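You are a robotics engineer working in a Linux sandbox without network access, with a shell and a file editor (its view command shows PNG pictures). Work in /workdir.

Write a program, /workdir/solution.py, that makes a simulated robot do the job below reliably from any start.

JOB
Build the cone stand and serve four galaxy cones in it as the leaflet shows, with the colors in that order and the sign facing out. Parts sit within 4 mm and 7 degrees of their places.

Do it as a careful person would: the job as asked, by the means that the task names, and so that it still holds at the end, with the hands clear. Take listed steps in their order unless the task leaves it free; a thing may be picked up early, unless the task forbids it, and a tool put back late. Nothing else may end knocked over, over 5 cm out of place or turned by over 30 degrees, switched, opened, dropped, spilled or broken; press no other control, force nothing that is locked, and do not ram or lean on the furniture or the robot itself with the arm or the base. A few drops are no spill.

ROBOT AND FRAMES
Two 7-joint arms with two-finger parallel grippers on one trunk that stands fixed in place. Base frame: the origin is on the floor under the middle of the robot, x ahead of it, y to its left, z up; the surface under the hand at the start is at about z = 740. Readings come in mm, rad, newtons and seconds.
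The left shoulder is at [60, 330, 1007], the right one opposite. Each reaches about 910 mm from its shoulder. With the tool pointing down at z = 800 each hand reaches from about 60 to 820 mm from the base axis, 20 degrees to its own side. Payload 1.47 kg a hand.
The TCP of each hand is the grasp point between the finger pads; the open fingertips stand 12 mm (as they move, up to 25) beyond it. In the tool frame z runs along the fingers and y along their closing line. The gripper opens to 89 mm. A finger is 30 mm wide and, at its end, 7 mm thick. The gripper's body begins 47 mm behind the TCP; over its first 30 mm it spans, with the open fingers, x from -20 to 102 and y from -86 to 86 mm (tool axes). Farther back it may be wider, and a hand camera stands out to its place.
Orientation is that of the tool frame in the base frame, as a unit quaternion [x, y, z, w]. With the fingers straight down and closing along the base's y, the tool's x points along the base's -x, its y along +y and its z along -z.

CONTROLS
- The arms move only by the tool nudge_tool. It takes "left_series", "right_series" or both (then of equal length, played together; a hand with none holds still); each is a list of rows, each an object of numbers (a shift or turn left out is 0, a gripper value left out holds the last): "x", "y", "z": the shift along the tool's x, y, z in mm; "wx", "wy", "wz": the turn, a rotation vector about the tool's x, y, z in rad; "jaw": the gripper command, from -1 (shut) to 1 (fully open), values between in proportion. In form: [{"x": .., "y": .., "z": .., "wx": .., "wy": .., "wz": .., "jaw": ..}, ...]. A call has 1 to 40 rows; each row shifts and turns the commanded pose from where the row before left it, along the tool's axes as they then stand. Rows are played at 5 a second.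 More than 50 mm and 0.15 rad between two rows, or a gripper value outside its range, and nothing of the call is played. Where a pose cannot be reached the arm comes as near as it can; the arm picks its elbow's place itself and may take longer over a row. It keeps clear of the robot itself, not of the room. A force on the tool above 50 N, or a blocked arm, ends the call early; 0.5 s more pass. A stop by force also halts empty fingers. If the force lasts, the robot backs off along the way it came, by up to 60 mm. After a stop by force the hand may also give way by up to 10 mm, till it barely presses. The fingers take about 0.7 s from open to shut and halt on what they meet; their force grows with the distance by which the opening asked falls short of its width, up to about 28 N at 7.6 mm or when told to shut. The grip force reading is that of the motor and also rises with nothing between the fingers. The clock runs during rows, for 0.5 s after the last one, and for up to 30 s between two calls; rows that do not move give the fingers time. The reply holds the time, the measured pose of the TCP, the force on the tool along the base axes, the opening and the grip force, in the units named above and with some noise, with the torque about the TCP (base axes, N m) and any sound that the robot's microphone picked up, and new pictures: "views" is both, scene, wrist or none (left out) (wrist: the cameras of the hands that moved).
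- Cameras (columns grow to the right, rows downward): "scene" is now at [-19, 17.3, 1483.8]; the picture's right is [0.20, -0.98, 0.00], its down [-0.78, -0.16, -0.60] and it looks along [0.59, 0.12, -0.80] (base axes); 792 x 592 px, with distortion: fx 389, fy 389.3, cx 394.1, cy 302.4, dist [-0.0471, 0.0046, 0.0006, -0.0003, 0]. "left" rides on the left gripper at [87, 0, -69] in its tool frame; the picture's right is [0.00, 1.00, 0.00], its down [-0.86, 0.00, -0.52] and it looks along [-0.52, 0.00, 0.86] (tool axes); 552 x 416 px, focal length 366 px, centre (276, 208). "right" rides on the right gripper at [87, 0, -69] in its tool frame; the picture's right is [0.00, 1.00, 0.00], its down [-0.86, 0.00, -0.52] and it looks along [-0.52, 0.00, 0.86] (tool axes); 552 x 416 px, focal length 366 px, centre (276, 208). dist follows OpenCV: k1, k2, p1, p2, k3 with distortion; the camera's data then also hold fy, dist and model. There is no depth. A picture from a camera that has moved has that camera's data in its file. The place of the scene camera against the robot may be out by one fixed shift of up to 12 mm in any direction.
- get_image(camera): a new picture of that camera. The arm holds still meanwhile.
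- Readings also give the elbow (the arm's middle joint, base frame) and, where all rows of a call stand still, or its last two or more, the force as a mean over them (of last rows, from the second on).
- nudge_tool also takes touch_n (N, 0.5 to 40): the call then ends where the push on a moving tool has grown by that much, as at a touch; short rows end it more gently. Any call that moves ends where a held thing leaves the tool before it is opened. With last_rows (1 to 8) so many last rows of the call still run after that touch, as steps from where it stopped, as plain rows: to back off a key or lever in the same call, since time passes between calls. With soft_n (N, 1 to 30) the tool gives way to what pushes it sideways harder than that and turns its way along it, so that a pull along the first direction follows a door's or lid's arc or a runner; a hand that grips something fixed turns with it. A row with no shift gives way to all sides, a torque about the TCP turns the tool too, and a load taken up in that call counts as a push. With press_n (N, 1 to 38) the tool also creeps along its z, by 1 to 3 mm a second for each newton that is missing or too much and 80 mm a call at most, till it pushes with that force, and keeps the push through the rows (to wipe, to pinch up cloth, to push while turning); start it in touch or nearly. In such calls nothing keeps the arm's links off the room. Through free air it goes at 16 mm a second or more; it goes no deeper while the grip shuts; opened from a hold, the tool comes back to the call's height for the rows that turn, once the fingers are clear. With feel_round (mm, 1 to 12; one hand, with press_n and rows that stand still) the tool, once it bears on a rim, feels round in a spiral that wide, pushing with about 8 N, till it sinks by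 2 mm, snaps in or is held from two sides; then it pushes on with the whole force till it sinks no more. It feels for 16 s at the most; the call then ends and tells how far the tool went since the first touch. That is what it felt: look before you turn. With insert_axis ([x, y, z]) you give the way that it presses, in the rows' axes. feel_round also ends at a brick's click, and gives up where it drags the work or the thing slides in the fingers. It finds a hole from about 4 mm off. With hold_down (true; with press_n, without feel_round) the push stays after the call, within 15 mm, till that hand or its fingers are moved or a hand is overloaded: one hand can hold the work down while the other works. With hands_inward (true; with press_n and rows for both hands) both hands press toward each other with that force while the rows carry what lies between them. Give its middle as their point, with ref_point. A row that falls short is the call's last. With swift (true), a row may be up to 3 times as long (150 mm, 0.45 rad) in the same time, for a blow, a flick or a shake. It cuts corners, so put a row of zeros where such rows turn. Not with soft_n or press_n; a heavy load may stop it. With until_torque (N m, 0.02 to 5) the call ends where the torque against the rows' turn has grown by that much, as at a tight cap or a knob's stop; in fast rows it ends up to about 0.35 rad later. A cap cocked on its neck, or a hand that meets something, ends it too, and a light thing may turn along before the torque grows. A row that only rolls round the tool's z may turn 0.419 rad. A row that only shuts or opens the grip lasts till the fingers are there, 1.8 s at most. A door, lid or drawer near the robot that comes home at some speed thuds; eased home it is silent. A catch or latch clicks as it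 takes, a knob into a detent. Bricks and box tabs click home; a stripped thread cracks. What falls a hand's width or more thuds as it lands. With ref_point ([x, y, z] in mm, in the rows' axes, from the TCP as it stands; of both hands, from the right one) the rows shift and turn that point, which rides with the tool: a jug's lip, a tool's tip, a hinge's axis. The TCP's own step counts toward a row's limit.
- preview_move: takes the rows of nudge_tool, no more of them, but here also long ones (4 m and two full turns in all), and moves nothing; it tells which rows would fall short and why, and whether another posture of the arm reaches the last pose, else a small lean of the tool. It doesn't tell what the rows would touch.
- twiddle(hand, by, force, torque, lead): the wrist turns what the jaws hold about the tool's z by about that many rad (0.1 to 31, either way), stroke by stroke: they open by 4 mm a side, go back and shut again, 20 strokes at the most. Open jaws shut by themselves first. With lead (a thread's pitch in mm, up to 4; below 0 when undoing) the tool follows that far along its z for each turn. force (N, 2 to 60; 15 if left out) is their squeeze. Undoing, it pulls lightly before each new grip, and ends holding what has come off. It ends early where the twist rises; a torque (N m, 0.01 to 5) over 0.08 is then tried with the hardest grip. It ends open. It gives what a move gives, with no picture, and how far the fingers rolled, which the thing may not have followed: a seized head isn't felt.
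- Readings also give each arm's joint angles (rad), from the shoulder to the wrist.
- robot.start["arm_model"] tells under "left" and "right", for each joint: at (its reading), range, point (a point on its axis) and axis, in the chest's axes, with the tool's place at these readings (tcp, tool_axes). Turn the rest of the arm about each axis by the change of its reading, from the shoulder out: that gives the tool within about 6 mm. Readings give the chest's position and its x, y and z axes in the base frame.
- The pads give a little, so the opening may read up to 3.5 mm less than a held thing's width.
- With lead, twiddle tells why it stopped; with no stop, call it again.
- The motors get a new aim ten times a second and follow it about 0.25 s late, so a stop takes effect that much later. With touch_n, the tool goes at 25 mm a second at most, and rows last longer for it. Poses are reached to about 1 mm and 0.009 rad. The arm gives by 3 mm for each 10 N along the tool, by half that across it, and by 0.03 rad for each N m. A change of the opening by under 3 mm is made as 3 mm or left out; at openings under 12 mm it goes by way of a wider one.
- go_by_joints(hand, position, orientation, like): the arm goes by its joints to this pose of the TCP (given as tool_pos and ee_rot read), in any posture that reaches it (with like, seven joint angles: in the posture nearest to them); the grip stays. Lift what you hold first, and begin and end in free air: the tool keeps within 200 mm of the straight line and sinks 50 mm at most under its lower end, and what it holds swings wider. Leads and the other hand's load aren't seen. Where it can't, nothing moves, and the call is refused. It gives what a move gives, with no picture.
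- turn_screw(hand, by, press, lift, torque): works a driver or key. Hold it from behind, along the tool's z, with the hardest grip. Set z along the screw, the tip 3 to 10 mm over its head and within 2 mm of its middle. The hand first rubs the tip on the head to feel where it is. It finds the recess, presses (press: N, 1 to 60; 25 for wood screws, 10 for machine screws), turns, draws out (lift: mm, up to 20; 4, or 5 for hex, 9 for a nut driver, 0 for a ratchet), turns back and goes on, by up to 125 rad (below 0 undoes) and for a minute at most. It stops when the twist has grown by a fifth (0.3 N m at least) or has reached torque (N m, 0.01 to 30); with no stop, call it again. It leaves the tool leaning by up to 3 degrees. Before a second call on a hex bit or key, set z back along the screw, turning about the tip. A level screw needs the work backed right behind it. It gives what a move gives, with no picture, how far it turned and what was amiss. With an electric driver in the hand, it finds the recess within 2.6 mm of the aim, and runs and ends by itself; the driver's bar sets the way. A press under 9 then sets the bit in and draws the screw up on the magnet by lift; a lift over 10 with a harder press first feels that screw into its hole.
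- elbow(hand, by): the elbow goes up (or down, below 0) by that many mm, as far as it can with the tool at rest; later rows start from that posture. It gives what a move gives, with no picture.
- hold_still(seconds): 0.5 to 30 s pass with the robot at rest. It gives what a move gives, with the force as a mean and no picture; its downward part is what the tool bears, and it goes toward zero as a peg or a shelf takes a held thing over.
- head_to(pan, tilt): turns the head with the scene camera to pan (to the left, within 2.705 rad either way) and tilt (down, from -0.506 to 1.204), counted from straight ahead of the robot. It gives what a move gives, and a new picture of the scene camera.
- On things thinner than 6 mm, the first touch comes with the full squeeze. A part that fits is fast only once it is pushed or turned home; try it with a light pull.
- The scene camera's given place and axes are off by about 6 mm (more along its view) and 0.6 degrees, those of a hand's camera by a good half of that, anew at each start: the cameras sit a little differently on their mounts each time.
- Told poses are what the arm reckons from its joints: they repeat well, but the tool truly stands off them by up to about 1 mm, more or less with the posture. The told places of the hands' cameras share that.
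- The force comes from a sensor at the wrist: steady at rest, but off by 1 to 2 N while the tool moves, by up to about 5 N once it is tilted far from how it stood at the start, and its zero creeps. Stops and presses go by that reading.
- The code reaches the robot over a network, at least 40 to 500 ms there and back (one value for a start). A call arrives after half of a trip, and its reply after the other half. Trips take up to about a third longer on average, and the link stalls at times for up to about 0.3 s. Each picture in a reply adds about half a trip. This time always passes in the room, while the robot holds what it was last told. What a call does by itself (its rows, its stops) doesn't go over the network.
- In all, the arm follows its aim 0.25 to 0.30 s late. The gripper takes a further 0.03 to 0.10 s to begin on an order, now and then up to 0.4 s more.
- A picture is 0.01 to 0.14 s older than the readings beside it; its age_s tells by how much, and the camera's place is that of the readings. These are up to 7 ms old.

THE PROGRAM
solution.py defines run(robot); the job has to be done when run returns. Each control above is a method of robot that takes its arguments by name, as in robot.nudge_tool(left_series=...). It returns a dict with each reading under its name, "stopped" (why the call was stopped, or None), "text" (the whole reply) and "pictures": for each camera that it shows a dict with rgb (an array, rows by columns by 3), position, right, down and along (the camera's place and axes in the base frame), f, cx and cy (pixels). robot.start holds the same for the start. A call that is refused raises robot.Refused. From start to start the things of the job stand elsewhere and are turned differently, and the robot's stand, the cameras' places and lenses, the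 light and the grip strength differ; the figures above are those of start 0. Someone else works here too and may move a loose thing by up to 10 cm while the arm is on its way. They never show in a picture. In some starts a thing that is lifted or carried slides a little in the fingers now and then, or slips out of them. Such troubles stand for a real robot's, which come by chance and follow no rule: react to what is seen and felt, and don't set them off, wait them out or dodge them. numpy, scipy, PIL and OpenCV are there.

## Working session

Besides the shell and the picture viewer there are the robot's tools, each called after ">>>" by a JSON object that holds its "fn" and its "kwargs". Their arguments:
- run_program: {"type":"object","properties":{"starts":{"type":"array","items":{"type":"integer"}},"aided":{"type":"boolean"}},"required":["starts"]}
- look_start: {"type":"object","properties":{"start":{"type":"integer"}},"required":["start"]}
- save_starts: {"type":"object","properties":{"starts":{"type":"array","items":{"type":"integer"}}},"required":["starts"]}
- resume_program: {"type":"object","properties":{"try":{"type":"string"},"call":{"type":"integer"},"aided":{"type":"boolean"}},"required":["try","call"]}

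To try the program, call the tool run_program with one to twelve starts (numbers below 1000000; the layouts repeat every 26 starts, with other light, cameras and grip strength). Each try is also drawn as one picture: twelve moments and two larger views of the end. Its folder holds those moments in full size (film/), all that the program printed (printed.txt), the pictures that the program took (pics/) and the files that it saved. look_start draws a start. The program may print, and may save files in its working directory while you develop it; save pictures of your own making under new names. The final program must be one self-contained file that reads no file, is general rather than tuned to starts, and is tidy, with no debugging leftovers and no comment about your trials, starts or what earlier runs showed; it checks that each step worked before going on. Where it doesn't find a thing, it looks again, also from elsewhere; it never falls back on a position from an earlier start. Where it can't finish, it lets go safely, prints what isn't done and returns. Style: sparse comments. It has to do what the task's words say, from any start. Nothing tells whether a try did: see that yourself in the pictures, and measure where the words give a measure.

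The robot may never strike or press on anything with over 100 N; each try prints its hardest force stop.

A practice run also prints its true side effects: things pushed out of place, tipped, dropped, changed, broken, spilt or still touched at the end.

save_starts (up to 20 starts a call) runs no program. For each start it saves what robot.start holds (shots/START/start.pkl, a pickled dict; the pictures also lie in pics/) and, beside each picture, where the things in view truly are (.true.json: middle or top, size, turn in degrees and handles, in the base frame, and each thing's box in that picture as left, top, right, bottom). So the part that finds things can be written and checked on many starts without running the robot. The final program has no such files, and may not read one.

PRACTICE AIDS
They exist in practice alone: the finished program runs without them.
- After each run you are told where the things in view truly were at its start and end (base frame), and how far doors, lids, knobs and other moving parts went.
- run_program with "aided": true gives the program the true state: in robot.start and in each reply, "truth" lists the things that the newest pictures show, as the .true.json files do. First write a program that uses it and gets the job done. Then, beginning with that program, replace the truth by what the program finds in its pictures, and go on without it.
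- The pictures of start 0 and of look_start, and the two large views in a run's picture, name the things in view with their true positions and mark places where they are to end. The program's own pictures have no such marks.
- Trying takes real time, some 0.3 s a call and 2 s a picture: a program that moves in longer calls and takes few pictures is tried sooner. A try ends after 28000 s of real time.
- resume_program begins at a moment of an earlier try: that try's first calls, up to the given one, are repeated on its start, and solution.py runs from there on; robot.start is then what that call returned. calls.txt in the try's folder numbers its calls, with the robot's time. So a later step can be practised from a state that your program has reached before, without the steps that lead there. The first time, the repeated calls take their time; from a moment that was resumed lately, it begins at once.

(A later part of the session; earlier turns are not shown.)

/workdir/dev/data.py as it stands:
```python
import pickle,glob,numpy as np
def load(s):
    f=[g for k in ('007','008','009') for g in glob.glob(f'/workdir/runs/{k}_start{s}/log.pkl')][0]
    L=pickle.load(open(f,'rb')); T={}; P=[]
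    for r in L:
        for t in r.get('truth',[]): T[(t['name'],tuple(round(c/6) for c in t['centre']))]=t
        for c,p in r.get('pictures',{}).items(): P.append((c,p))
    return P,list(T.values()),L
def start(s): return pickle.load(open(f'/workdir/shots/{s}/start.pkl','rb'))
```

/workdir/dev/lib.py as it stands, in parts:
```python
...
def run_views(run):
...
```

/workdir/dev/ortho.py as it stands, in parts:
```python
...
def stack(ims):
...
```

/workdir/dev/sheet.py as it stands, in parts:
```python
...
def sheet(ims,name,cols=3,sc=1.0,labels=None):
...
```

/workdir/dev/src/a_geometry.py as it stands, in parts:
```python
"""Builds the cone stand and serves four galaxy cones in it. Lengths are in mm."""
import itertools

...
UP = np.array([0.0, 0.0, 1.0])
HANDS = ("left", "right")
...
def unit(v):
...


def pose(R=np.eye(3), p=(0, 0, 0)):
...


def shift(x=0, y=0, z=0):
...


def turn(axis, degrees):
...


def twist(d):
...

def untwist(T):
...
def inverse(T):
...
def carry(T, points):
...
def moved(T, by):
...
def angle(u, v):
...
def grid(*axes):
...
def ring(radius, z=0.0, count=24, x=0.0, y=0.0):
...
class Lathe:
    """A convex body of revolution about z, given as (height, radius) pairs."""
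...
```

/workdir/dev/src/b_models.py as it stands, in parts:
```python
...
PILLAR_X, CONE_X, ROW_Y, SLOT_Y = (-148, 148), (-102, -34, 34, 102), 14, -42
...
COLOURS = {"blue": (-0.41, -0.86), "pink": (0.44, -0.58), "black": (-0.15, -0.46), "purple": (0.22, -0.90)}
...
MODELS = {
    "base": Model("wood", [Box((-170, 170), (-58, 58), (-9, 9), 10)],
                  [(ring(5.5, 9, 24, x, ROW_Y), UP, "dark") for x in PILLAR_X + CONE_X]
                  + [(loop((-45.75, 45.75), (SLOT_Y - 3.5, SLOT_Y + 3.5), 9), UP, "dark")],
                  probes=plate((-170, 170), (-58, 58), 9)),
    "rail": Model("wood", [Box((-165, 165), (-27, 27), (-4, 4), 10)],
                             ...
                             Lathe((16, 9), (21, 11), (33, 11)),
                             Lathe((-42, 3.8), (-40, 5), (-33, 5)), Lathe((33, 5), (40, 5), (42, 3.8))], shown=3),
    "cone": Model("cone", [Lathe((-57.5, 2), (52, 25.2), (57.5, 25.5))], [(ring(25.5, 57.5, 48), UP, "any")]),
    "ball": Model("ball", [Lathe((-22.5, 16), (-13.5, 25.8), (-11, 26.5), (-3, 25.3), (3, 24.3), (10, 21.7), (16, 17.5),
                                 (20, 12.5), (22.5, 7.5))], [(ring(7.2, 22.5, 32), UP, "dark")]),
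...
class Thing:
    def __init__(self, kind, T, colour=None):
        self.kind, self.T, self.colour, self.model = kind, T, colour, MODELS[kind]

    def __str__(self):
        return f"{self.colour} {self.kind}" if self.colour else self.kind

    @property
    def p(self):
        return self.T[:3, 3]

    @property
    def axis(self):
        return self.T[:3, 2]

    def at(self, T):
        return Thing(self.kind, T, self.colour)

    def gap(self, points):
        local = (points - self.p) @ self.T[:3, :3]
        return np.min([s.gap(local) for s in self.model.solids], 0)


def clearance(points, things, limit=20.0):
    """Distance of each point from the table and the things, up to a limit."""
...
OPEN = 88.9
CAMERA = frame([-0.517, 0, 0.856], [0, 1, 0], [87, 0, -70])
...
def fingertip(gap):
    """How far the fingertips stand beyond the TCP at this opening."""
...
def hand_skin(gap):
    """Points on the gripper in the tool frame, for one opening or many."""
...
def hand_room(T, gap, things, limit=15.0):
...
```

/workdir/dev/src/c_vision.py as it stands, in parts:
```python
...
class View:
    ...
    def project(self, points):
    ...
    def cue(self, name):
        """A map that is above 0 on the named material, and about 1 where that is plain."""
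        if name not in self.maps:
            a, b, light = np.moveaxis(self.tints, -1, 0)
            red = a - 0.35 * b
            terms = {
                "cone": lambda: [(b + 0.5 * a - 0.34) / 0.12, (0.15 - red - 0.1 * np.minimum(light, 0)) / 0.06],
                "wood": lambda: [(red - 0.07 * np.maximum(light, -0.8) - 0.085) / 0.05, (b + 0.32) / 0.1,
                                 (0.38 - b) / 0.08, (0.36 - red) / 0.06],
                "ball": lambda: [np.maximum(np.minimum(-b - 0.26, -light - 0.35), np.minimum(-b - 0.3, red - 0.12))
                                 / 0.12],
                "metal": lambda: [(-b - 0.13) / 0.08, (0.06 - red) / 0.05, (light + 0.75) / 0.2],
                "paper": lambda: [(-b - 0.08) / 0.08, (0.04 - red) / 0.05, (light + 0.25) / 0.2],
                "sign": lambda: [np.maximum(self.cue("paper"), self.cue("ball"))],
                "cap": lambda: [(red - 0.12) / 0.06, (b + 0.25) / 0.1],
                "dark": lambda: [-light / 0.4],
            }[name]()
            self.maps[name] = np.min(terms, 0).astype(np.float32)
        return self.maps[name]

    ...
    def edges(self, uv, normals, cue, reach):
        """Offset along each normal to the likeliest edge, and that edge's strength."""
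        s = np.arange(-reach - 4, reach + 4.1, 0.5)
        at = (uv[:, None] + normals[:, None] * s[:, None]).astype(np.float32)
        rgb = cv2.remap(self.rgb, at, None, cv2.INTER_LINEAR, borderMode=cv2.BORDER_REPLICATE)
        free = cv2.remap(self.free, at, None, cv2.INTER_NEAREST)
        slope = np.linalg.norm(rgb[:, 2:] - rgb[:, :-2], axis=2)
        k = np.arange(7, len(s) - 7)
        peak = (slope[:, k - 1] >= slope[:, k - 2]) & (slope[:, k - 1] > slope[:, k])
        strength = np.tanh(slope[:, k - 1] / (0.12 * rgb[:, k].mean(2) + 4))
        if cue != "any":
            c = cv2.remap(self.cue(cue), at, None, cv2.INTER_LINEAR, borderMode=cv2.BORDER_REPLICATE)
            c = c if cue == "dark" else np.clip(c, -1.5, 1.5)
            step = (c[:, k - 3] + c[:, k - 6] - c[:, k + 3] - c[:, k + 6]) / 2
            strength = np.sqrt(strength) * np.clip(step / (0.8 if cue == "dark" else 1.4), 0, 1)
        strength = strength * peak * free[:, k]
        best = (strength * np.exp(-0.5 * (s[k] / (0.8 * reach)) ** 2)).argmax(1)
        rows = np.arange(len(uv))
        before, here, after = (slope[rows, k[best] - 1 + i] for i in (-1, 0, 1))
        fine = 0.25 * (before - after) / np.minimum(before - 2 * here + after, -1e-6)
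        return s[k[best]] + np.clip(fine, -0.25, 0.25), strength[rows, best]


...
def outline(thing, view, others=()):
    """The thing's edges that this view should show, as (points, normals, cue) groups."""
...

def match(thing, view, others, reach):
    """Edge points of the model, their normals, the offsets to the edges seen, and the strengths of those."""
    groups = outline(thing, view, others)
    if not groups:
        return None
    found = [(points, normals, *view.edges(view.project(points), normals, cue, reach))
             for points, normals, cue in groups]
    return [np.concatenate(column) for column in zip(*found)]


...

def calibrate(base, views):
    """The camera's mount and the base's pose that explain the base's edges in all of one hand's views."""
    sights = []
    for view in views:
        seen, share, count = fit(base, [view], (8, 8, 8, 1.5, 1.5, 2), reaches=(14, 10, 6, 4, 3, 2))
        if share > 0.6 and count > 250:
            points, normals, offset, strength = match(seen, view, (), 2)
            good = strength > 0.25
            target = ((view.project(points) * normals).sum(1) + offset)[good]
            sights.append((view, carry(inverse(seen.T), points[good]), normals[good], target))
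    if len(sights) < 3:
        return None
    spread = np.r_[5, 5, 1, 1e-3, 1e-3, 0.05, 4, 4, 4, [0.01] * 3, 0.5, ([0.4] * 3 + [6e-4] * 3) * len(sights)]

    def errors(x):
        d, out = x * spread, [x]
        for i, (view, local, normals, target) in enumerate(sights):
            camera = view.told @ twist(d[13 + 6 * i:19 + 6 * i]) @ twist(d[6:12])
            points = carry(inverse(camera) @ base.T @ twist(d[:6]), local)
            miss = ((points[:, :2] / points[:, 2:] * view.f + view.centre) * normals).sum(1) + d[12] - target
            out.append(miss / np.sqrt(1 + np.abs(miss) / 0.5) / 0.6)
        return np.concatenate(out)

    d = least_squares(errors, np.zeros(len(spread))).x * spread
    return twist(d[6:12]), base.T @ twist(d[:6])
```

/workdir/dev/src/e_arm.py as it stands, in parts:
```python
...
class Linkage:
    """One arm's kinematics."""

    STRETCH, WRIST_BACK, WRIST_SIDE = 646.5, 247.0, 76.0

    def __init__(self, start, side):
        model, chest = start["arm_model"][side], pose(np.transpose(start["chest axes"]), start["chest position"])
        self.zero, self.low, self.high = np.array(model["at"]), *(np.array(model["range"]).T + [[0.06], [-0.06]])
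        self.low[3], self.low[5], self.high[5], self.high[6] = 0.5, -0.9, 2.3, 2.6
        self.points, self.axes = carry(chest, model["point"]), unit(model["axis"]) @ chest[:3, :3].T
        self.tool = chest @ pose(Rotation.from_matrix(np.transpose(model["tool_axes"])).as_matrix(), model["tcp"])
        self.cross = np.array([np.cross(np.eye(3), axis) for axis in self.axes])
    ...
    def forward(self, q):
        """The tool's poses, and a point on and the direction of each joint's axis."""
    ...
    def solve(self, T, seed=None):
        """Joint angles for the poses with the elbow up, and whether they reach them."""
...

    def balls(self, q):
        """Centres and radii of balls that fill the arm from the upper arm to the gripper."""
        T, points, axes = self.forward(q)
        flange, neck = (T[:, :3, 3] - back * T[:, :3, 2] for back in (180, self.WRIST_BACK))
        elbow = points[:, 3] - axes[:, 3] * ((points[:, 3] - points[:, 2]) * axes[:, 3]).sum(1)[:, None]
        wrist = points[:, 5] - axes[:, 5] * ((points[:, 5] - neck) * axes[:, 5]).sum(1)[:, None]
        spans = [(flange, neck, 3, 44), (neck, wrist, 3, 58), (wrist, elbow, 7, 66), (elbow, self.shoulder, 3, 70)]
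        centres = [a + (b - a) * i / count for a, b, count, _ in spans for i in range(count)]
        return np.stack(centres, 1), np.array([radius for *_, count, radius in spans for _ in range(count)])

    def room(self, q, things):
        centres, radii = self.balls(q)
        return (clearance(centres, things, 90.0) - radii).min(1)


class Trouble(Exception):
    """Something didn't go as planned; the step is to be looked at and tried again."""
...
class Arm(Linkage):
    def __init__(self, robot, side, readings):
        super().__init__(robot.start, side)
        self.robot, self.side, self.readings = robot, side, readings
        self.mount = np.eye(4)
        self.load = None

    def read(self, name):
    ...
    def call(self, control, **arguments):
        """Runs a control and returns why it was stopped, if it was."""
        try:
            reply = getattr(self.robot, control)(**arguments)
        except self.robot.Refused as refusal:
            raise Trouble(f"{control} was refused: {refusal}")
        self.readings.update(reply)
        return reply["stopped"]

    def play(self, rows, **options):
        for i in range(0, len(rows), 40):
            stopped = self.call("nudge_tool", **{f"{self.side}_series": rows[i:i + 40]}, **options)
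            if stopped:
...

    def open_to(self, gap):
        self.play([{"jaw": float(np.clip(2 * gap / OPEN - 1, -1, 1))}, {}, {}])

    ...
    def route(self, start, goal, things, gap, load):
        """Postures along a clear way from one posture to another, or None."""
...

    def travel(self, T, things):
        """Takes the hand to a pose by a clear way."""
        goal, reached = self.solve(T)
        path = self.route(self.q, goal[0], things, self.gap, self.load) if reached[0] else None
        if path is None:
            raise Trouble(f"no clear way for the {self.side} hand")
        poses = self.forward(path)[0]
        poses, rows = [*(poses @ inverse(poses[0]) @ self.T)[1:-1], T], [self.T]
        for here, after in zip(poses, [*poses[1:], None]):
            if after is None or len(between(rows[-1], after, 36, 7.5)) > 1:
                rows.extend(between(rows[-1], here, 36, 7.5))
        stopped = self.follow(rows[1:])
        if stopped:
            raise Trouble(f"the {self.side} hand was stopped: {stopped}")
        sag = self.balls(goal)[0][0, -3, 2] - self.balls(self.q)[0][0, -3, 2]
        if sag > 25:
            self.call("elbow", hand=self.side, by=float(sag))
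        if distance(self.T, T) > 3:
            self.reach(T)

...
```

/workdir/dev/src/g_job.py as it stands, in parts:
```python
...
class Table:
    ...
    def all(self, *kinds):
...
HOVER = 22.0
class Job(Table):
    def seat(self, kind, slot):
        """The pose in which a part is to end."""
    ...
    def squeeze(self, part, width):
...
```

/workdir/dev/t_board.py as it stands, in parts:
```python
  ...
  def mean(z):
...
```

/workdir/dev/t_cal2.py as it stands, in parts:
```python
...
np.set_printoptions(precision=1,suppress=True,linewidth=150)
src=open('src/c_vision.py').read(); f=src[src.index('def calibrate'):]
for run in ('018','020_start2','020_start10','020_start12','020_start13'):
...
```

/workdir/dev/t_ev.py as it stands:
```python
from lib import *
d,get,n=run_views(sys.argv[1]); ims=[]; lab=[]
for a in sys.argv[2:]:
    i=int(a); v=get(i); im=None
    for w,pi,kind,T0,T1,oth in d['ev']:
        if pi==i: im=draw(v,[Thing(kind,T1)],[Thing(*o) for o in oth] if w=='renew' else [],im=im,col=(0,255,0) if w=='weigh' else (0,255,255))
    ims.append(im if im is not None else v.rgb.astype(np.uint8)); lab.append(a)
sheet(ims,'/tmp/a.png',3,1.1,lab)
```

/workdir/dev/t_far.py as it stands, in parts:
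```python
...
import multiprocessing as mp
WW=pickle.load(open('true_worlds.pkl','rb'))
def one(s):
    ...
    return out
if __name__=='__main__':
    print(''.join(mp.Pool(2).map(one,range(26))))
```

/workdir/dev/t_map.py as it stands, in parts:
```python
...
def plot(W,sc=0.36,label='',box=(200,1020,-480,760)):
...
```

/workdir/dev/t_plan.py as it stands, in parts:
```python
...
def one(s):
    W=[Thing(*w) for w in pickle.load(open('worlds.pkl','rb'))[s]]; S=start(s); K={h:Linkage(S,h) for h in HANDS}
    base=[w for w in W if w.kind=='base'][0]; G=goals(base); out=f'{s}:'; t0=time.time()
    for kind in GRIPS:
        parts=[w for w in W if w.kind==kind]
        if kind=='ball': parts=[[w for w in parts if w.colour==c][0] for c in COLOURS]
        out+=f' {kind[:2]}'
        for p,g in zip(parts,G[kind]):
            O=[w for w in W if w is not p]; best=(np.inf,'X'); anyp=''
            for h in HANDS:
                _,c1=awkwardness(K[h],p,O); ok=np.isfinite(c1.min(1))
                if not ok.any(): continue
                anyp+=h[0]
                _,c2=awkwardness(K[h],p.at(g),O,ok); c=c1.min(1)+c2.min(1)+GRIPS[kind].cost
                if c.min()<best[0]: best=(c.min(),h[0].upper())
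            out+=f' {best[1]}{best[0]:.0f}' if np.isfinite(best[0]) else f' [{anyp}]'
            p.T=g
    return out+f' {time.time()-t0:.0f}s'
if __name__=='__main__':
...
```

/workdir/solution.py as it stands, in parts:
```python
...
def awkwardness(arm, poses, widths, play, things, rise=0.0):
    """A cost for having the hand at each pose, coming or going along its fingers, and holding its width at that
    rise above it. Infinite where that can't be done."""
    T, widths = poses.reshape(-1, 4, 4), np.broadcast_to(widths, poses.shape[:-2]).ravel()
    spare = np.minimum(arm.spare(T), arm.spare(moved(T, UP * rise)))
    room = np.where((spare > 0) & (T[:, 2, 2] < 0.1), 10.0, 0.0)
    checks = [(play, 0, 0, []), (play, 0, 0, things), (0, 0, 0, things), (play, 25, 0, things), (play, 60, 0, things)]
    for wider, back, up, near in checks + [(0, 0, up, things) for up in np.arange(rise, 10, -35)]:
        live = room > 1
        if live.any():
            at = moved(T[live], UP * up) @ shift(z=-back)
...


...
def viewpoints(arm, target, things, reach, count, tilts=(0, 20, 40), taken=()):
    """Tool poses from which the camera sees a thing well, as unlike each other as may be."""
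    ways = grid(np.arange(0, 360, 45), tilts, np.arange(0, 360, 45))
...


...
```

```bash
cd /workdir/dev; cp -r src src_old
python3 - <<'E'
s=open('src/b_models.py').read()
s=s.replace('''Lathe((33, 5), (40, 5), (42, 3.8))], shown=3),''','''Lathe((33, 5), (40, 5), (42, 3.8))],
                    [(ring(5, 40 * end, 24), UP * end, "light") for end in (1, -1)], shown=3),''')
s=s.replace('''Lathe((-57.5, 2), (52, 25.2), (57.5, 25.5))], [(ring(25.5, 57.5, 48), UP, "any")]),''','''Lathe((-57.5, 2), (52, 25.2), (57.5, 25.5))],
                  [(ring(25.5, 57.5, 48), UP, "light"), (ring(22.6, 57.5, 48), UP, "dark")]),''')
open('src/b_models.py','w').write(s)
s=open('src/c_vision.py').read()
s=s.replace('''                "dark": lambda: [-light / 0.4],
''','''                "dark": lambda: [-light / 0.4],
                "light": lambda: [light / 0.4],
''')
s=s.replace('''            c = c if cue == "dark" else np.clip(c, -1.5, 1.5)
            step = (c[:, k - 3] + c[:, k - 6] - c[:, k + 3] - c[:, k + 6]) / 2
            strength = np.sqrt(strength) * np.clip(step / (0.8 if cue == "dark" else 1.4), 0, 1)
''','''            if cue in ("dark", "light"):
                strength = np.sqrt(strength) * np.clip((c[:, k - 4] - c[:, k + 4]) / 0.7, 0, 1)
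            else:
                c = np.clip(c, -1.5, 1.5)
                inner, outer = (c[:, k - 3] + c[:, k - 6]) / 2, (c[:, k + 3] + c[:, k + 6]) / 2
                strength = np.maximum(np.sqrt(strength) * np.clip((inner - outer) / 1.4, 0, 1),
                                      0.6 * strength * (inner > 0) * (outer > -0.5))
''')
a=s.index('def match('); b=s.index('def calibrate')
s=s[:a]+'''def match(group, view, others, reach):
    """Edge points of some things, their normals, the offsets to the edges seen, and the strengths of those."""
    found = [(points, normals, *view.edges(view.project(points), normals, cue, reach)) for thing in group
             for points, normals, cue in outline(thing, view, [t for t in (*others, *group) if t is not thing])]
    return [np.concatenate(column) for column in zip(*found)]


NUDGES = np.array([twist(d) for d in np.eye(6) * 1e-4])


def fit(thing, views, spread, others=(), reaches=(10, 6, 4, 3, 2), riders=()):
    """Moves the thing, and the riders with it, onto the edges seen. spread: how far it may move along and about its
    own axes (mm, degrees). Returns the fitted thing, the share of the edge points in view that were found, and how
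    many are in view."""
    T, prior = thing.T, 1 / np.r_[spread[:3], np.radians(spread[3:]), 0.4] ** 2
    for reach in reaches:
        group, rows = [part.at(T @ inverse(thing.T) @ part.T) for part in (thing, *riders)], []
        for view in views:
            found = match(group, view, others, reach)
            if found:
                points, normals, offset, strength = found
                nudged = view.project(carry(T @ NUDGES @ inverse(T), points)) - view.project(points)
                rows.append(np.c_[(nudged * normals).sum(2).T * 1e4, np.ones(len(points)), offset, strength,
                                  np.full(len(points), min(0.3, 40 / len(points)))])
        if not rows:
            return thing, 0.0, 0
        rows = np.vstack(rows)
        J, (offset, strength, weight) = rows[:, :7], rows[:, 7:].T
        drift, step = np.r_[untwist(inverse(thing.T) @ T), 0], np.zeros(7)
        for scale in np.linspace(reach, max(0.6, reach / 5), 5):
            w = weight * strength / (1 + ((offset - J @ step) / scale) ** 2) ** 2 / max(0.7, reach / 3) ** 2
            step = np.linalg.solve(J.T @ (J * w[:, None]) + np.diag(prior), J.T @ (w * offset) - prior * drift)
        T = T @ twist(step)
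    return thing.at(T), np.mean((np.abs(offset - J @ step) < 1.3) & (strength > 0.25)), len(rows)


'''+s[b:]
s=s.replace("match(seen, view, (), 2)","match([seen], view, (), 2)").replace("share > 0.6 and count > 250","share > 0.6 and count > 300")
s=s.replace("np.r_[5, 5, 1, 1e-3, 1e-3, 0.05, 4, 4, 4,","np.r_[5, 5, 0.5, 1e-3, 1e-3, 0.05, 3, 3, 6,")
open('src/c_vision.py','w').write(s)
E
cat > t_zoom.py <<'E'
from lib import *
d,get,n=run_views(sys.argv[1]); ims=[]
for a in sys.argv[2:]:
    i,u,v=map(int,a.split(',')); im=get(i).rgb.astype(np.uint8)[max(0,v-52):v+52,max(0,u-69):u+69]; ims.append(im)
sheet(ims,'/tmp/a.png',3,1.0,sys.argv[2:])
E
export OMP_NUM_THREADS=1; python3 t_ev.py 018 22 25 26 27 30 33
```

```text
(no output)
```

View /tmp/a.png

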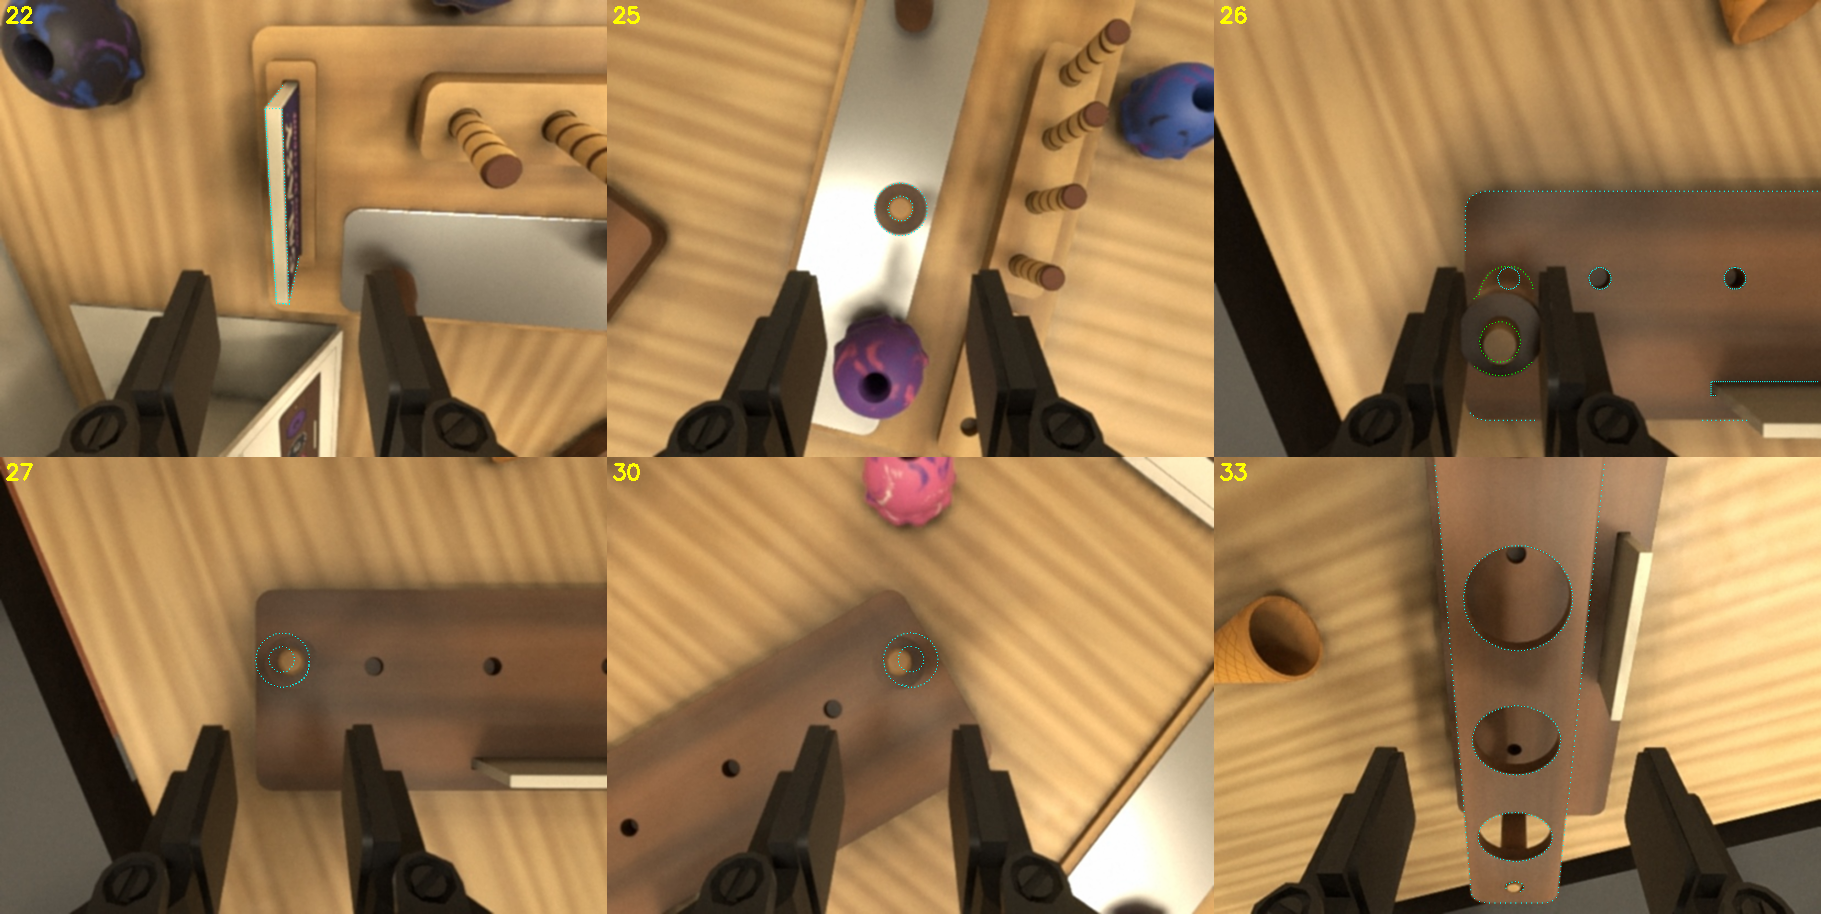

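```bash
cd /workdir/dev; python3 - <<'E'
s=open('src/e_arm.py').read()
a=s.index('    def balls(self, q):'); b=s.index('    def room(self, q, things):')
s=s[:a]+'''    def balls(self, q):
        """Centres and radii of balls that fill the arm from the gripper to the elbow."""
        T, points, axes = self.forward(q)
        tool, z, hinge = T[:, :3, 3], T[:, :3, 2], axes[:, 5]
        neck = tool - self.WRIST_BACK * z
        wrist = points[:, 5] - hinge * ((points[:, 5] - neck) * hinge).sum(1)[:, None]
        elbow = points[:, 3] - axes[:, 3] * ((points[:, 3] - points[:, 2]) * axes[:, 3]).sum(1)[:, None]
        forearm = axes[:, 4] * np.sign((axes[:, 4] * (elbow - wrist)).sum(1))[:, None]
        balls = ([(tool - back * z, 41) for back in (175, 215, 255)] + [((neck + wrist) / 2, 43)]
                 + [(wrist + side * hinge, 43) for side in (-28, 28)] + [(wrist + 50 * forearm + 22 * hinge, 48)]
                 + [(wrist + along * forearm, 52) for along in range(100, 301, 50)] + [(elbow, 70)])
        return np.stack([centre for centre, _ in balls], 1), np.array([radius for _, radius in balls])

'''+s[b:]
s=s.replace("STRETCH, WRIST_BACK, WRIST_SIDE = 646.5,","STRETCH, WRIST_BACK, WRIST_SIDE = 647.5,")
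s=s.replace('''        self.mount = np.eye(4)
        self.load = None
''','''        self.mount, self.asked, self.load = np.eye(4), OPEN, None
''')
s=s.replace('''        self.readings.update(reply)
        return reply["stopped"]
''','''        self.readings.update(reply)
        if self.load and self.gap < self.asked + 0.8:
            lost, self.load = self.load, None
            raise Trouble(f"the {lost} is no longer in the {self.side} hand")
        return reply["stopped"]
''')
s=s.replace('''    def open_to(self, gap):
        self.play(''','''    @property
    def carried(self):
        """The load at its place in the room."""
        return self.load.at(self.T @ self.load.T)

    def open_to(self, gap):
        self.asked = gap
        self.play(''')
a=s.index('    def travel(self, T, things):'); b=s.index('        poses = self.forward(path)[0]')
s=s[:a]+'''    def travel(self, choices, things):
        """Takes the hand to the first of some poses to which there is a clear way."""
        for T in np.reshape(choices, (-1, 4, 4)):
            goal, reached = self.solve(T)
            path = self.route(self.q, goal[0], things, self.gap, self.load) if reached[0] else None
            if path is not None:
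                break
        else:
            raise Trouble(f"there is no clear way for the {self.side} hand")
'''+s[b:]
s=s.replace("self.balls(goal)[0][0, -3, 2] - self.balls(self.q)[0][0, -3, 2]","self.balls(goal)[0][0, -1, 2] - self.balls(self.q)[0][0, -1, 2]")
open('src/e_arm.py','w').write(s)
E
cat > src/f_grips.py <<'E'
# ---------------------------------------------------------------- grips

LEAST_PLAY = 6.0
LOOKS = (100.0, 45.0)
# How far a part goes into its seat.
DEPTH = {"sign": 10, "pillar": 9, "rail": 9, "cone": 86, "ball": 9, "wafer": 28}


def pinches(contacts, pitches, depths, best_pitch, offsets=(0,), sides=(np.eye(4),)):
    """Poses of the fingertips in a thing's frame, with their costs. The fingers come down its z axis, pitched about
    their closing line, and pass a contact (x, z, cost) by a depth."""
    return [(side @ shift(x, 0, z) @ turn("y", -pitch) @ turn("x", 180) @ shift(offset, 0, depth),
             cost + abs(pitch - best_pitch) / 30 + (depths[0] - depth) / 3 + abs(offset) / 8)
            for side, (x, z, cost), pitch, depth, offset in itertools.product(sides, contacts, pitches, depths, offsets)]


class Grips:
    """The ways to hold a kind of thing: the tool's pose in the thing's frame, the width held and a cost. Slight grips
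    serve only to bring a thing nearer. spins are the turns that leave the thing as it is, and play is how much wider
    the fingers open to take it."""

    def __init__(self, kind, play, spin, firm, slight=()):
        thing, rows = Thing(kind, np.eye(4)), []
        skin = np.vstack([solid.skin(2.0) for solid in thing.model.solids])
        for i, (tip, cost) in enumerate([*firm, *slight]):
            points = carry(inverse(tip), skin)
            between_pads = points[(np.abs(points[:, 0]) < 15) & (np.abs(points[:, 2] + 20) < 18.5)]
            width = 2 * np.abs(between_pads[:, 1]).max(initial=0)
            T = tip @ shift(z=-fingertip(width))
            if width and thing.gap(carry(T, hand_skin(width + 5))).min() > 0:
                rows.append((T, width, cost, i < len(firm)))
        self.T, self.width, self.cost, self.firm = map(np.array, zip(*rows))
        self.play, self.spins = play, turn("z", np.arange(0, 360, spin))


GRIPS = {
    "sign": Grips("sign", 36, 360, pinches([(0, 15, 0), (-26, 15, 1), (26, 15, 1)], range(-60, 61, 15), (9,), 0,
                                           sides=turn("z", [0, 180]))),
    "pillar": Grips("pillar", 20, 10, pinches([(0, 27, 0)], range(-60, 91, 15), (11, 6), 0)),
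    "rail": Grips("rail", 16, 180, pinches([(0, 0, 0)], range(-30, 31, 15), (9, 2), 0)),
    "cone": Grips("cone", 14, 5, pinches([(0, 53, 0)], range(-135, 136, 15), (11, 6), 0),
                  pinches([(0, 54, 5)], range(-160, 161, 10), (3, 0, -3), 0, (0, 9))
                  + pinches([(0, 25, 3), (0, 0, 4)], range(-150, 151, 15), (8, 4), 0)),
    "ball": Grips("ball", 16, 5, pinches([(0, -11, 0)], range(-60, 61, 10), (7,), 20, (0, 9)),
                  pinches([(0, -8, 3)], range(35, 61, 5), (4, 1, -2), 20, (0, 6, 11))),
    "wafer": Grips("wafer", 18, 10, pinches([(0, 25, 0)], range(-60, 91, 15), (10, 4), 0)),
}


def squeezed(kind, width):
    """The opening to ask for. Cones and wafers would break under the full squeeze."""
    return {"cone": width - 6, "wafer": 8}.get(kind, 0)


def takings(part):
    """The turns under which a grip can be taken, with their costs: rods have two ends, and the sign tips in its
    holder."""
    spins = GRIPS[part.kind].spins
    if part.kind in ("pillar", "wafer", "rail"):
        spins = np.concatenate([spins, turn("x", 180) @ spins])
    if part.kind == "sign":
        leans = np.arange(-18, 19, 2)
        return shift(z=-22) @ turn("x", leans) @ shift(z=22), np.abs(leans) / 2
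    return spins, np.zeros(len(spins))


def strain(arm, T):
    """A cost for stretching the arm to each pose."""
    spare = arm.spare(T)
    return np.where((spare > 0) & (T[..., 2, 2] < 0.1), 6 / (2 + np.abs(spare) / 4), np.inf)


def awkwardness(arm, poses, widths, play, things, rise=0.0):
    """A cost for having the hand at each pose, coming or going along its fingers, and holding its width at that
    rise above it. Infinite where that can't be done."""
    T, widths = poses.reshape(-1, 4, 4), np.broadcast_to(widths, poses.shape[:-2]).ravel()
    cost = np.maximum(strain(arm, T), strain(arm, moved(T, UP * rise)))
    room = np.where(cost < np.inf, 10.0, 0.0)
    checks = [(play, 0, 0, []), (play, 0, 0, things), (0, 0, 0, things)]
    checks += [(play, back, 0, things) for back in (20, *LOOKS)] + [(0, 0, up, things) for up in np.arange(rise, 10, -35)]
    for wider, back, up, near in checks:
        live = room > 0.7
        if live.any():
            at = moved(T[live], UP * up) @ shift(z=-back)
            room[live] = np.minimum(room[live], hand_room(at, widths[live] + wider, near, 10))
    cost = np.where(room > 0.7, cost + (10 - room) ** 2 / 14, np.inf)
    for way, weight in [(T, 1), (T @ shift(z=-LOOKS[0]), 0), (moved(T, UP * rise), 0)][:3 if rise else 2]:
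        live = cost < np.inf
        if live.any():
            q, reached = arm.solve(way[live])
            links = arm.room(q, things)
            ease = np.maximum(15 - links, 0) / 5 + 0.12 * (q[:, [2, 4, 6]] ** 2).sum(1)
            cost[live] += np.where(reached & (links > 0), weight * ease, np.inf)
    return cost.reshape(poses.shape[:-2])


def putting(arm, kind, goal, hold, width, things, rise):
    """The tool's poses that put a held thing at a goal, best first, and their costs."""
    spins = GRIPS[kind].spins
    poses = goal @ spins[::1 + len(spins) // 37] @ hold
    cost = awkwardness(arm, poses, width, 8, things, rise)
    order = np.argsort(cost)[:np.sum(cost < np.inf)]
    return poses[order], cost[order]


def way_out(arm, T, part, width, things):
    """Two poses that take a gripped part from where it rests up into free air, or None."""
    upright = abs(part.axis[2]) > 0.94
    if upright:
        firsts = [part.axis * np.sign(part.axis[2]) * (DEPTH[part.kind] + 6)]
    else:
        firsts = [UP * 12] + [d for length in (15, 30, 50) for d in ring(length, 4, 12)]
    inward = unit((arm.shoulder - T[:3, 3]) * [1, 1, 0])
    points = carry(part.T, part.model.shell)
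    least = np.minimum(clearance(points, things), 3) - 1.2
    for first, second in itertools.product(firsts, (UP * 50, UP * 50 + inward * 15, UP * 45 + inward * 40)):
        offsets = np.vstack([np.linspace(0 * first, first, 8)[1:], np.linspace(first, first + second, 14)[1:]])
        poses = moved(T, offsets)
        if (arm.spare(poses).min() > -1 and (clearance(points + offsets[7 * upright:, None], things) > least).all()
                and hand_room(poses, width, things).min() > 0.3):
            return poses[[6, -1]]
    return None


Taking = collections.namedtuple("Taking", "cost arm part hold width spin")


def best_taking(arms, part, things, seat=None, limit=np.inf):
    """The best way to take a part and, if a seat is given, to put it there. None if there is none below the limit."""
    grips, (spins, fuss), best = GRIPS[part.kind], takings(part), None
    poses = part.T @ spins @ grips.T[:, None]
    own = np.where(grips.firm | (seat is None), grips.cost, np.inf)[:, None] + fuss + part.doubts(poses)
    for arm in arms:
        bounds, seating = own + strain(arm, poses), {}
        order = np.argsort(bounds, axis=None)[:np.sum(bounds < np.inf)]
        for batch in np.split(order, range(300, len(order), 600)):
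            batch = batch[bounds.flat[batch] < limit - 1]
            if not len(batch):
                break
            grip, spin = np.unravel_index(batch, bounds.shape)
            cost = own[grip, spin] + awkwardness(arm, poses[grip, spin], grips.width[grip], LEAST_PLAY, things)
            for g in set(grip[cost < limit]) if seat is not None else ():
                if g not in seating:
                    ways = putting(arm, part.kind, seat, grips.T[g], grips.width[g], things, DEPTH[part.kind] + HOVER)
                    seating[g] = ways[1].min(initial=np.inf)
                cost[grip == g] += seating[g]
            for i in np.argsort(cost)[:12]:
                hold, width, held = grips.T[grip[i]], grips.width[grip[i]], part.at(part.T @ spins[spin[i]])
                if cost[i] < limit and way_out(arm, held.T @ hold, held, width, things) is not None:
                    best = Taking(cost[i], arm, part, hold, width, spins[spin[i]])
                    limit = best.cost
    return best


def viewpoints(arm, target, things, reach, count, tilts=(0, 20, 40)):
    """Tool poses from which the camera sees a thing well, as unlike each other as may be."""
    ways = grid(np.arange(0, 360, 45), tilts, np.arange(0, 360, 45))
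    cameras = (pose(p=target.p) @ turn("z", ways[:, 0]) @ turn("y", -ways[:, 1]) @ turn("x", 180)
               @ turn("z", ways[:, 2]) @ shift(0, 0.08 * reach, -reach))
    T = cameras @ inverse(CAMERA)
    cost = awkwardness(arm, T, OPEN, 0, things) + ways[:, 1] / 40
    points, others = carry(target.T, target.model.core[:16]), [thing for thing in things if thing is not target]
    good = np.flatnonzero(cost < 4)
    if not len(good):
        return []
    T, eyes = T[good], cameras[good, :3, 3]
    rays = points[:, None] + unit(eyes[:, None] - points)[:, :, None] * np.arange(12, 150, 5.0)[:, None]
    cost, chosen = cost[good] + 8 * (clearance(rays, others, 2.0) < 0).any(2).mean(1), []
    for _ in range(count):
        unlike = [np.minimum(angle(T[:, :3, 0], other[:3, 0]) / 35, 2.5) * (target.kind == "base")
                  + np.minimum(angle((other @ CAMERA)[:3, 3] - target.p, eyes - target.p), 35) / 10 for other in chosen]
        chosen.append(T[(cost - np.min(unlike or [0], 0)).argmin()])
    return chosen
E
python3 - <<'E'
s=open('/workdir/dev/src/f_grips.py').read()
s=s.replace("LEAST_PLAY = 6.0\n","LEAST_PLAY, HOVER = 6.0, 24.0\n"); open('/workdir/dev/src/f_grips.py','w').write(s)
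s=open('/workdir/dev/src/a_geometry.py').read()
s=s.replace("import itertools","import collections\nimport itertools"); open('/workdir/dev/src/a_geometry.py','w').write(s)
s=open('/workdir/dev/src/b_models.py').read()
s=s.replace("""kind, T, colour, MODELS[kind]
""","""kind, T, colour, MODELS[kind]
        self.failed_grips = []
""").replace('''    def gap(self, points):
        local = (points - self.p)''','''    def doubts(self, poses):
        """A cost for tool poses like those in which taking this thing went wrong."""
        return sum(5 * np.exp(-(np.linalg.norm((poses - T) * [50, 50, 50, 1], axis=(-2, -1)) / 25) ** 2)
                   for T in self.failed_grips)

    def gap(self, points):
        local = (points - self.p)''')
open('/workdir/dev/src/b_models.py','w').write(s)
E
cat > t_feas.py <<'E'
from lib import *
import multiprocessing as mp
WW=pickle.load(open('true_worlds.pkl','rb'))
SE={"sign":[(0,SLOT_Y,25)],"pillar":[(x,ROW_Y,42) for x in PILLAR_X],"rail":[(0,ROW_Y,79)],**{k:[(x,ROW_Y,z) for x in CONE_X] for k,z in (('cone',56.5),('ball',127.5),('wafer',159.5))}}
def one(s):
    W=[Thing(*w) for w in WW[s]]; S=start(s); K=[Linkage(S,h) for h in HANDS]; out=f'{s}:'; t0=time.time()
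    for k,h in zip(K,'LR'): k.side=h
    base=[w for w in W if w.kind=='base'][0]
    for kind in SE:
        todo=[w for w in W if w.kind==kind][:len(SE[kind])]; slots=list(range(len(SE[kind]))); out+=f' {kind}'
        while todo:
            best=None
            for p in todo:
                sl=list(COLOURS).index(p.colour) if kind=='ball' else slots[0]; seat=base.T@shift(*SE[kind][sl])
                b=best_taking(K,p,[w for w in W if w is not p],seat,best[0].cost if best else np.inf)
                if b: best=b,seat,sl
            if best: b,seat,sl=best; p=b.part; out+=f' {b.arm.side}{b.cost:.0f}'
            else:
                R=[(best_taking(K,p,[w for w in W if w is not p]),p) for p in todo]; b,p=min(R,key=lambda r:r[0].cost if r[0] else 99)
                sl=list(COLOURS).index(p.colour) if kind=='ball' else slots[0]; seat=base.T@shift(*SE[kind][sl])
                out+=f' ({b.arm.side}{b.cost:.0f})' if b else f' XX{p.p[:2].round().astype(int)}'
            p.T=seat; todo.remove(p); slots.remove(sl)
    return out+f' {time.time()-t0:.0f}s'
if __name__=='__main__':
    print({k:(len(g.T),g.firm.sum()) for k,g in GRIPS.items()})
    for o in mp.Pool(2).imap(one,[int(a) for a in sys.argv[1:]] or range(26)): print(o,flush=True)
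E
export OMP_NUM_THREADS=1 OPENBLAS_NUM_THREADS=1; time python3 t_feas.py
```

```text
{'sign': (54, np.int64(54)), 'pillar': (22, np.int64(22)), 'rail': (10, np.int64(10)), 'cone': (302, np.int64(37)), 'ball': (80, np.int64(26)), 'wafer': (22, np.int64(22))}
0: sign R5 pillar R0 L1 rail L1 cone L3 L3 L4 L8 ball R8 L8 R10 R15 wafer R0 R0 R1 R1 104s
1: sign R7 pillar L0 L1 rail L1 cone L3 L3 L5 (L18) ball L9 L9 R10 R10 wafer L1 R1 L2 R1 107s
2: sign R6 pillar L1 L1 rail L1 cone L3 L4 L7 (L10) ball L9 L9 R10 R10 wafer L1 L2 R1 R1 111s
3: sign R7 pillar L0 R1 rail L1 cone L3 L4 L4 XX[880 496] ball L9 L9 R9 L10 wafer L1 R1 R1 R1 114s
4: sign R5 pillar L0 R1 rail L1 cone L3 L4 L7 (L14) ball R9 L9 R9 R18 wafer R0 R0 R1 R1 71s
5: sign R5 pillar L0 L0 rail L1 cone L3 L3 L4 (L10) ball R9 R9 R10 R13 wafer L1 R1 R0 R1 65s
6: sign R13 pillar L1 L1 rail L1 cone L3 L5 L6 XX[897 490] ball R9 L9 L9 L9 wafer R1 R1 R1 R1 81s
7: sign R5 pillar R0 R1 rail L1 cone L3 R3 L4 L4 ball R9 L9 R9 R13 wafer R0 R0 R1 R1 49s
8: sign R5 pillar L0 L0 rail L1 cone L4 L4 (L10) (L12) ball L9 R9 R10 R17 wafer R0 R1 R1 R1 60s
9: sign R5 pillar R2 R2 rail L1 cone L3 L6 L6 (L14) ball L9 L9 L9 R11 wafer L2 R1 R1 R1 84s
10: sign R5 pillar XX[653 -21] L1 rail L1 cone L3 L3 L3 L15 ball L9 R9 R9 R13 wafer R0 R0 R0 R1 66s
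11: sign R7 pillar L1 L1 rail L1 cone L3 L3 L4 XX[889 525] ball L9 L10 R13 R14 wafer L1 L1 L2 L2 49s
Still running in the background as job /tmp/bash_jobs.1000/999549af126c (pid 4160).
```

```bash
tail -n +14 /tmp/bash_jobs.1000/999549af126c/stdout; cat /tmp/bash_jobs.1000/999549af126c/stderr
```

```text
12: sign R4 pillar L0 L0 rail L1 cone L5 L9 L9 L17 ball L9 L9 R9 L10 wafer R1 R1 R1 R1 116s
13: sign R5 pillar XX[ 750 -157] R1 rail L1 cone L3 L4 L6 L15 ball R9 R9 L10 R15 wafer R0 R0 R0 R1 79s
14: sign R5 pillar R2 R2 rail L1 cone L1 L3 L6 L9 ball L9 L9 R9 L11 wafer L2 R1 R1 R1 133s
15: sign R7 pillar L0 R11 rail L1 cone L3 L3 L4 L6 ball L9 L11 R11 R15 wafer R2 R1 R1 R1 67s
16: sign R8 pillar L1 L0 rail L1 cone L3 L3 L4 L5 ball L9 L9 R10 R17 wafer L1 R1 L2 L2 109s
17: sign R13 pillar L0 R11 rail L1 cone L3 (L9) (L12) XX[875 642] ball L9 L9 L9 L12 wafer L1 L2 R2 R1 119s
18: sign R12 pillar L0 R1 rail L1 cone L1 L3 (L14) ball L4 R8 R9 R10 wafer R0 R1 R1 R1 76s
19: sign R3 pillar L0 L0 rail L1 cone L3 L4 (L14) ball R2 L9 L9 L11 wafer L1 L2 R1 R1 57s
20: sign R5 pillar L0 L1 rail L1 cone L3 L5 L14 (L17) ball L9 L9 L9 R13 wafer L2 R1 R1 R1 69s
21: sign R5 pillar L1 R1 rail L1 cone L3 L5 L6 L7 ball L9 L9 L11 R17 wafer L2 R2 R1 R1 60s
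22: sign R3 pillar L0 L1 rail L1 cone L3 (L7) (L8) (L14) ball L9 L11 R12 R14 wafer L2 L2 R2 R1 69s
23: sign R9 pillar L0 R11 rail L1 cone L3 R3 L5 (L10) ball L9 L9 R9 R11 wafer L2 R2 R1 R1 100s
24: sign R6 pillar L1 L1 rail L1 cone L3 L3 L3 L8 ball L9 L10 R11 L13 wafer L1 L2 R1 R1 84s
25: sign (R17) pillar L1 L0 rail L1 cone L3 L3 L4 L7 ball L9 L9 L11 R12 wafer L1 L1 L2 L2 58s

real	18m28.512s
user	32m41.653s
sys	2m7.123s
```

```bash
cd /workdir/dev; export OMP_NUM_THREADS=1 OPENBLAS_NUM_THREADS=1; cat > t_block.py <<'E'
from lib import *
from t_map import plot
WW=pickle.load(open('true_worlds.pkl','rb')); ims=[]
for s,xy in ((3,(880,496)),(6,(897,490)),(11,(889,525)),(17,(875,642)),(1,(900,520)),(9,(900,480)),(20,(870,440)),(18,(900,430))):
    W=[Thing(*w) for w in WW[s]]; k=Linkage(start(s),'left'); c=min([w for w in W if w.kind=='cone'],key=lambda c:np.linalg.norm(c.p[:2]-xy))
    cb=[w for w in W if w.kind=='cone board'][0]; O=[w for w in W if w.kind in('leaflet','base')]
    def f(things):
        b=best_taking([k],c,things)
        if not b: return '-'
        T=c.T@b.spin@b.hold; return f'{b.cost:.0f}(t{angle(T[:3,2],-UP):.0f} w{b.width:.0f} s{k.spare(T):.0f})'
    rim=carry(c.T,[[0,0,55]])[0]
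    print(s,f'r{np.hypot(*(rim-k.shoulder)[:2]):.0f}','rim',rim.round(),'none',f(O),'as is',f(O+[cb]),*[f'{d}:{f(O+[cb.at(moved(cb.T,[*d,0]))])}' for d in ((-42,0),(0,-42),(0,42),(-30,-30),(-30,30))],flush=True)
    ims.append(plot(O+[cb,c],1.0,s,(560,1000,280,720)))
cv2.imwrite('/tmp/a.png',np.vstack([np.hstack(ims[:4]),np.hstack(ims[4:])]))
E
time python3 t_block.py
```

```text
3 r848 rim [900. 446. 765.] none - as is - (-42, 0):- (0, -42):- (0, 42):- (-30, -30):- (-30, 30):-
6 r799 rim [842. 490. 764.] none 4(t53 w51 s77) as is - (-42, 0):12(t23 w51 s7) (0, -42):12(t43 w50 s21) (0, 42):- (-30, -30):17(t49 w50 s11) (-30, 30):-
11 r869 rim [916. 479. 765.] none 18(t47 w50 s9) as is - (-42, 0):- (0, -42):- (0, 42):- (-30, -30):18(t47 w50 s9) (-30, 30):-
17 r886 rim [905. 597. 764.] none - as is - (-42, 0):- (0, -42):- (0, 42):- (-30, -30):- (-30, 30):-
1 r873 rim [899. 572. 765.] none 15(t47 w49 s12) as is 18(t51 w49 s8) (-42, 0):15(t47 w49 s12) (0, -42):18(t46 w50 s2) (0, 42):15(t47 w49 s12) (-30, -30):15(t47 w49 s12) (-30, 30):15(t47 w49 s12)
9 r866 rim [919. 443. 765.] none 14(t39 w50 s4) as is 14(t39 w50 s4) (-42, 0):14(t39 w50 s4) (0, -42):- (0, 42):15(t41 w50 s5) (-30, -30):14(t39 w50 s4) (-30, 30):14(t39 w50 s4)
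20 r826 rim [869. 496. 765.] none 9(t29 w51 s11) as is 17(t41 w50 s11) (-42, 0):11(t28 w51 s5) (0, -42):9(t29 w51 s11) (0, 42):15(t40 w49 s3) (-30, -30):9(t29 w51 s11) (-30, 30):14(t40 w49 s3)
18 r864 rim [921. 401. 765.] none 13(t39 w50 s10) as is 14(t39 w50 s6) (-42, 0):13(t39 w50 s10) (0, -42):- (0, 42):14(t39 w50 s6) (-30, -30):15(t44 w50 s17) (-30, 30):13(t39 w50 s10)
real	0m27.477s
user	0m23.505s
sys	0m3.898s
```

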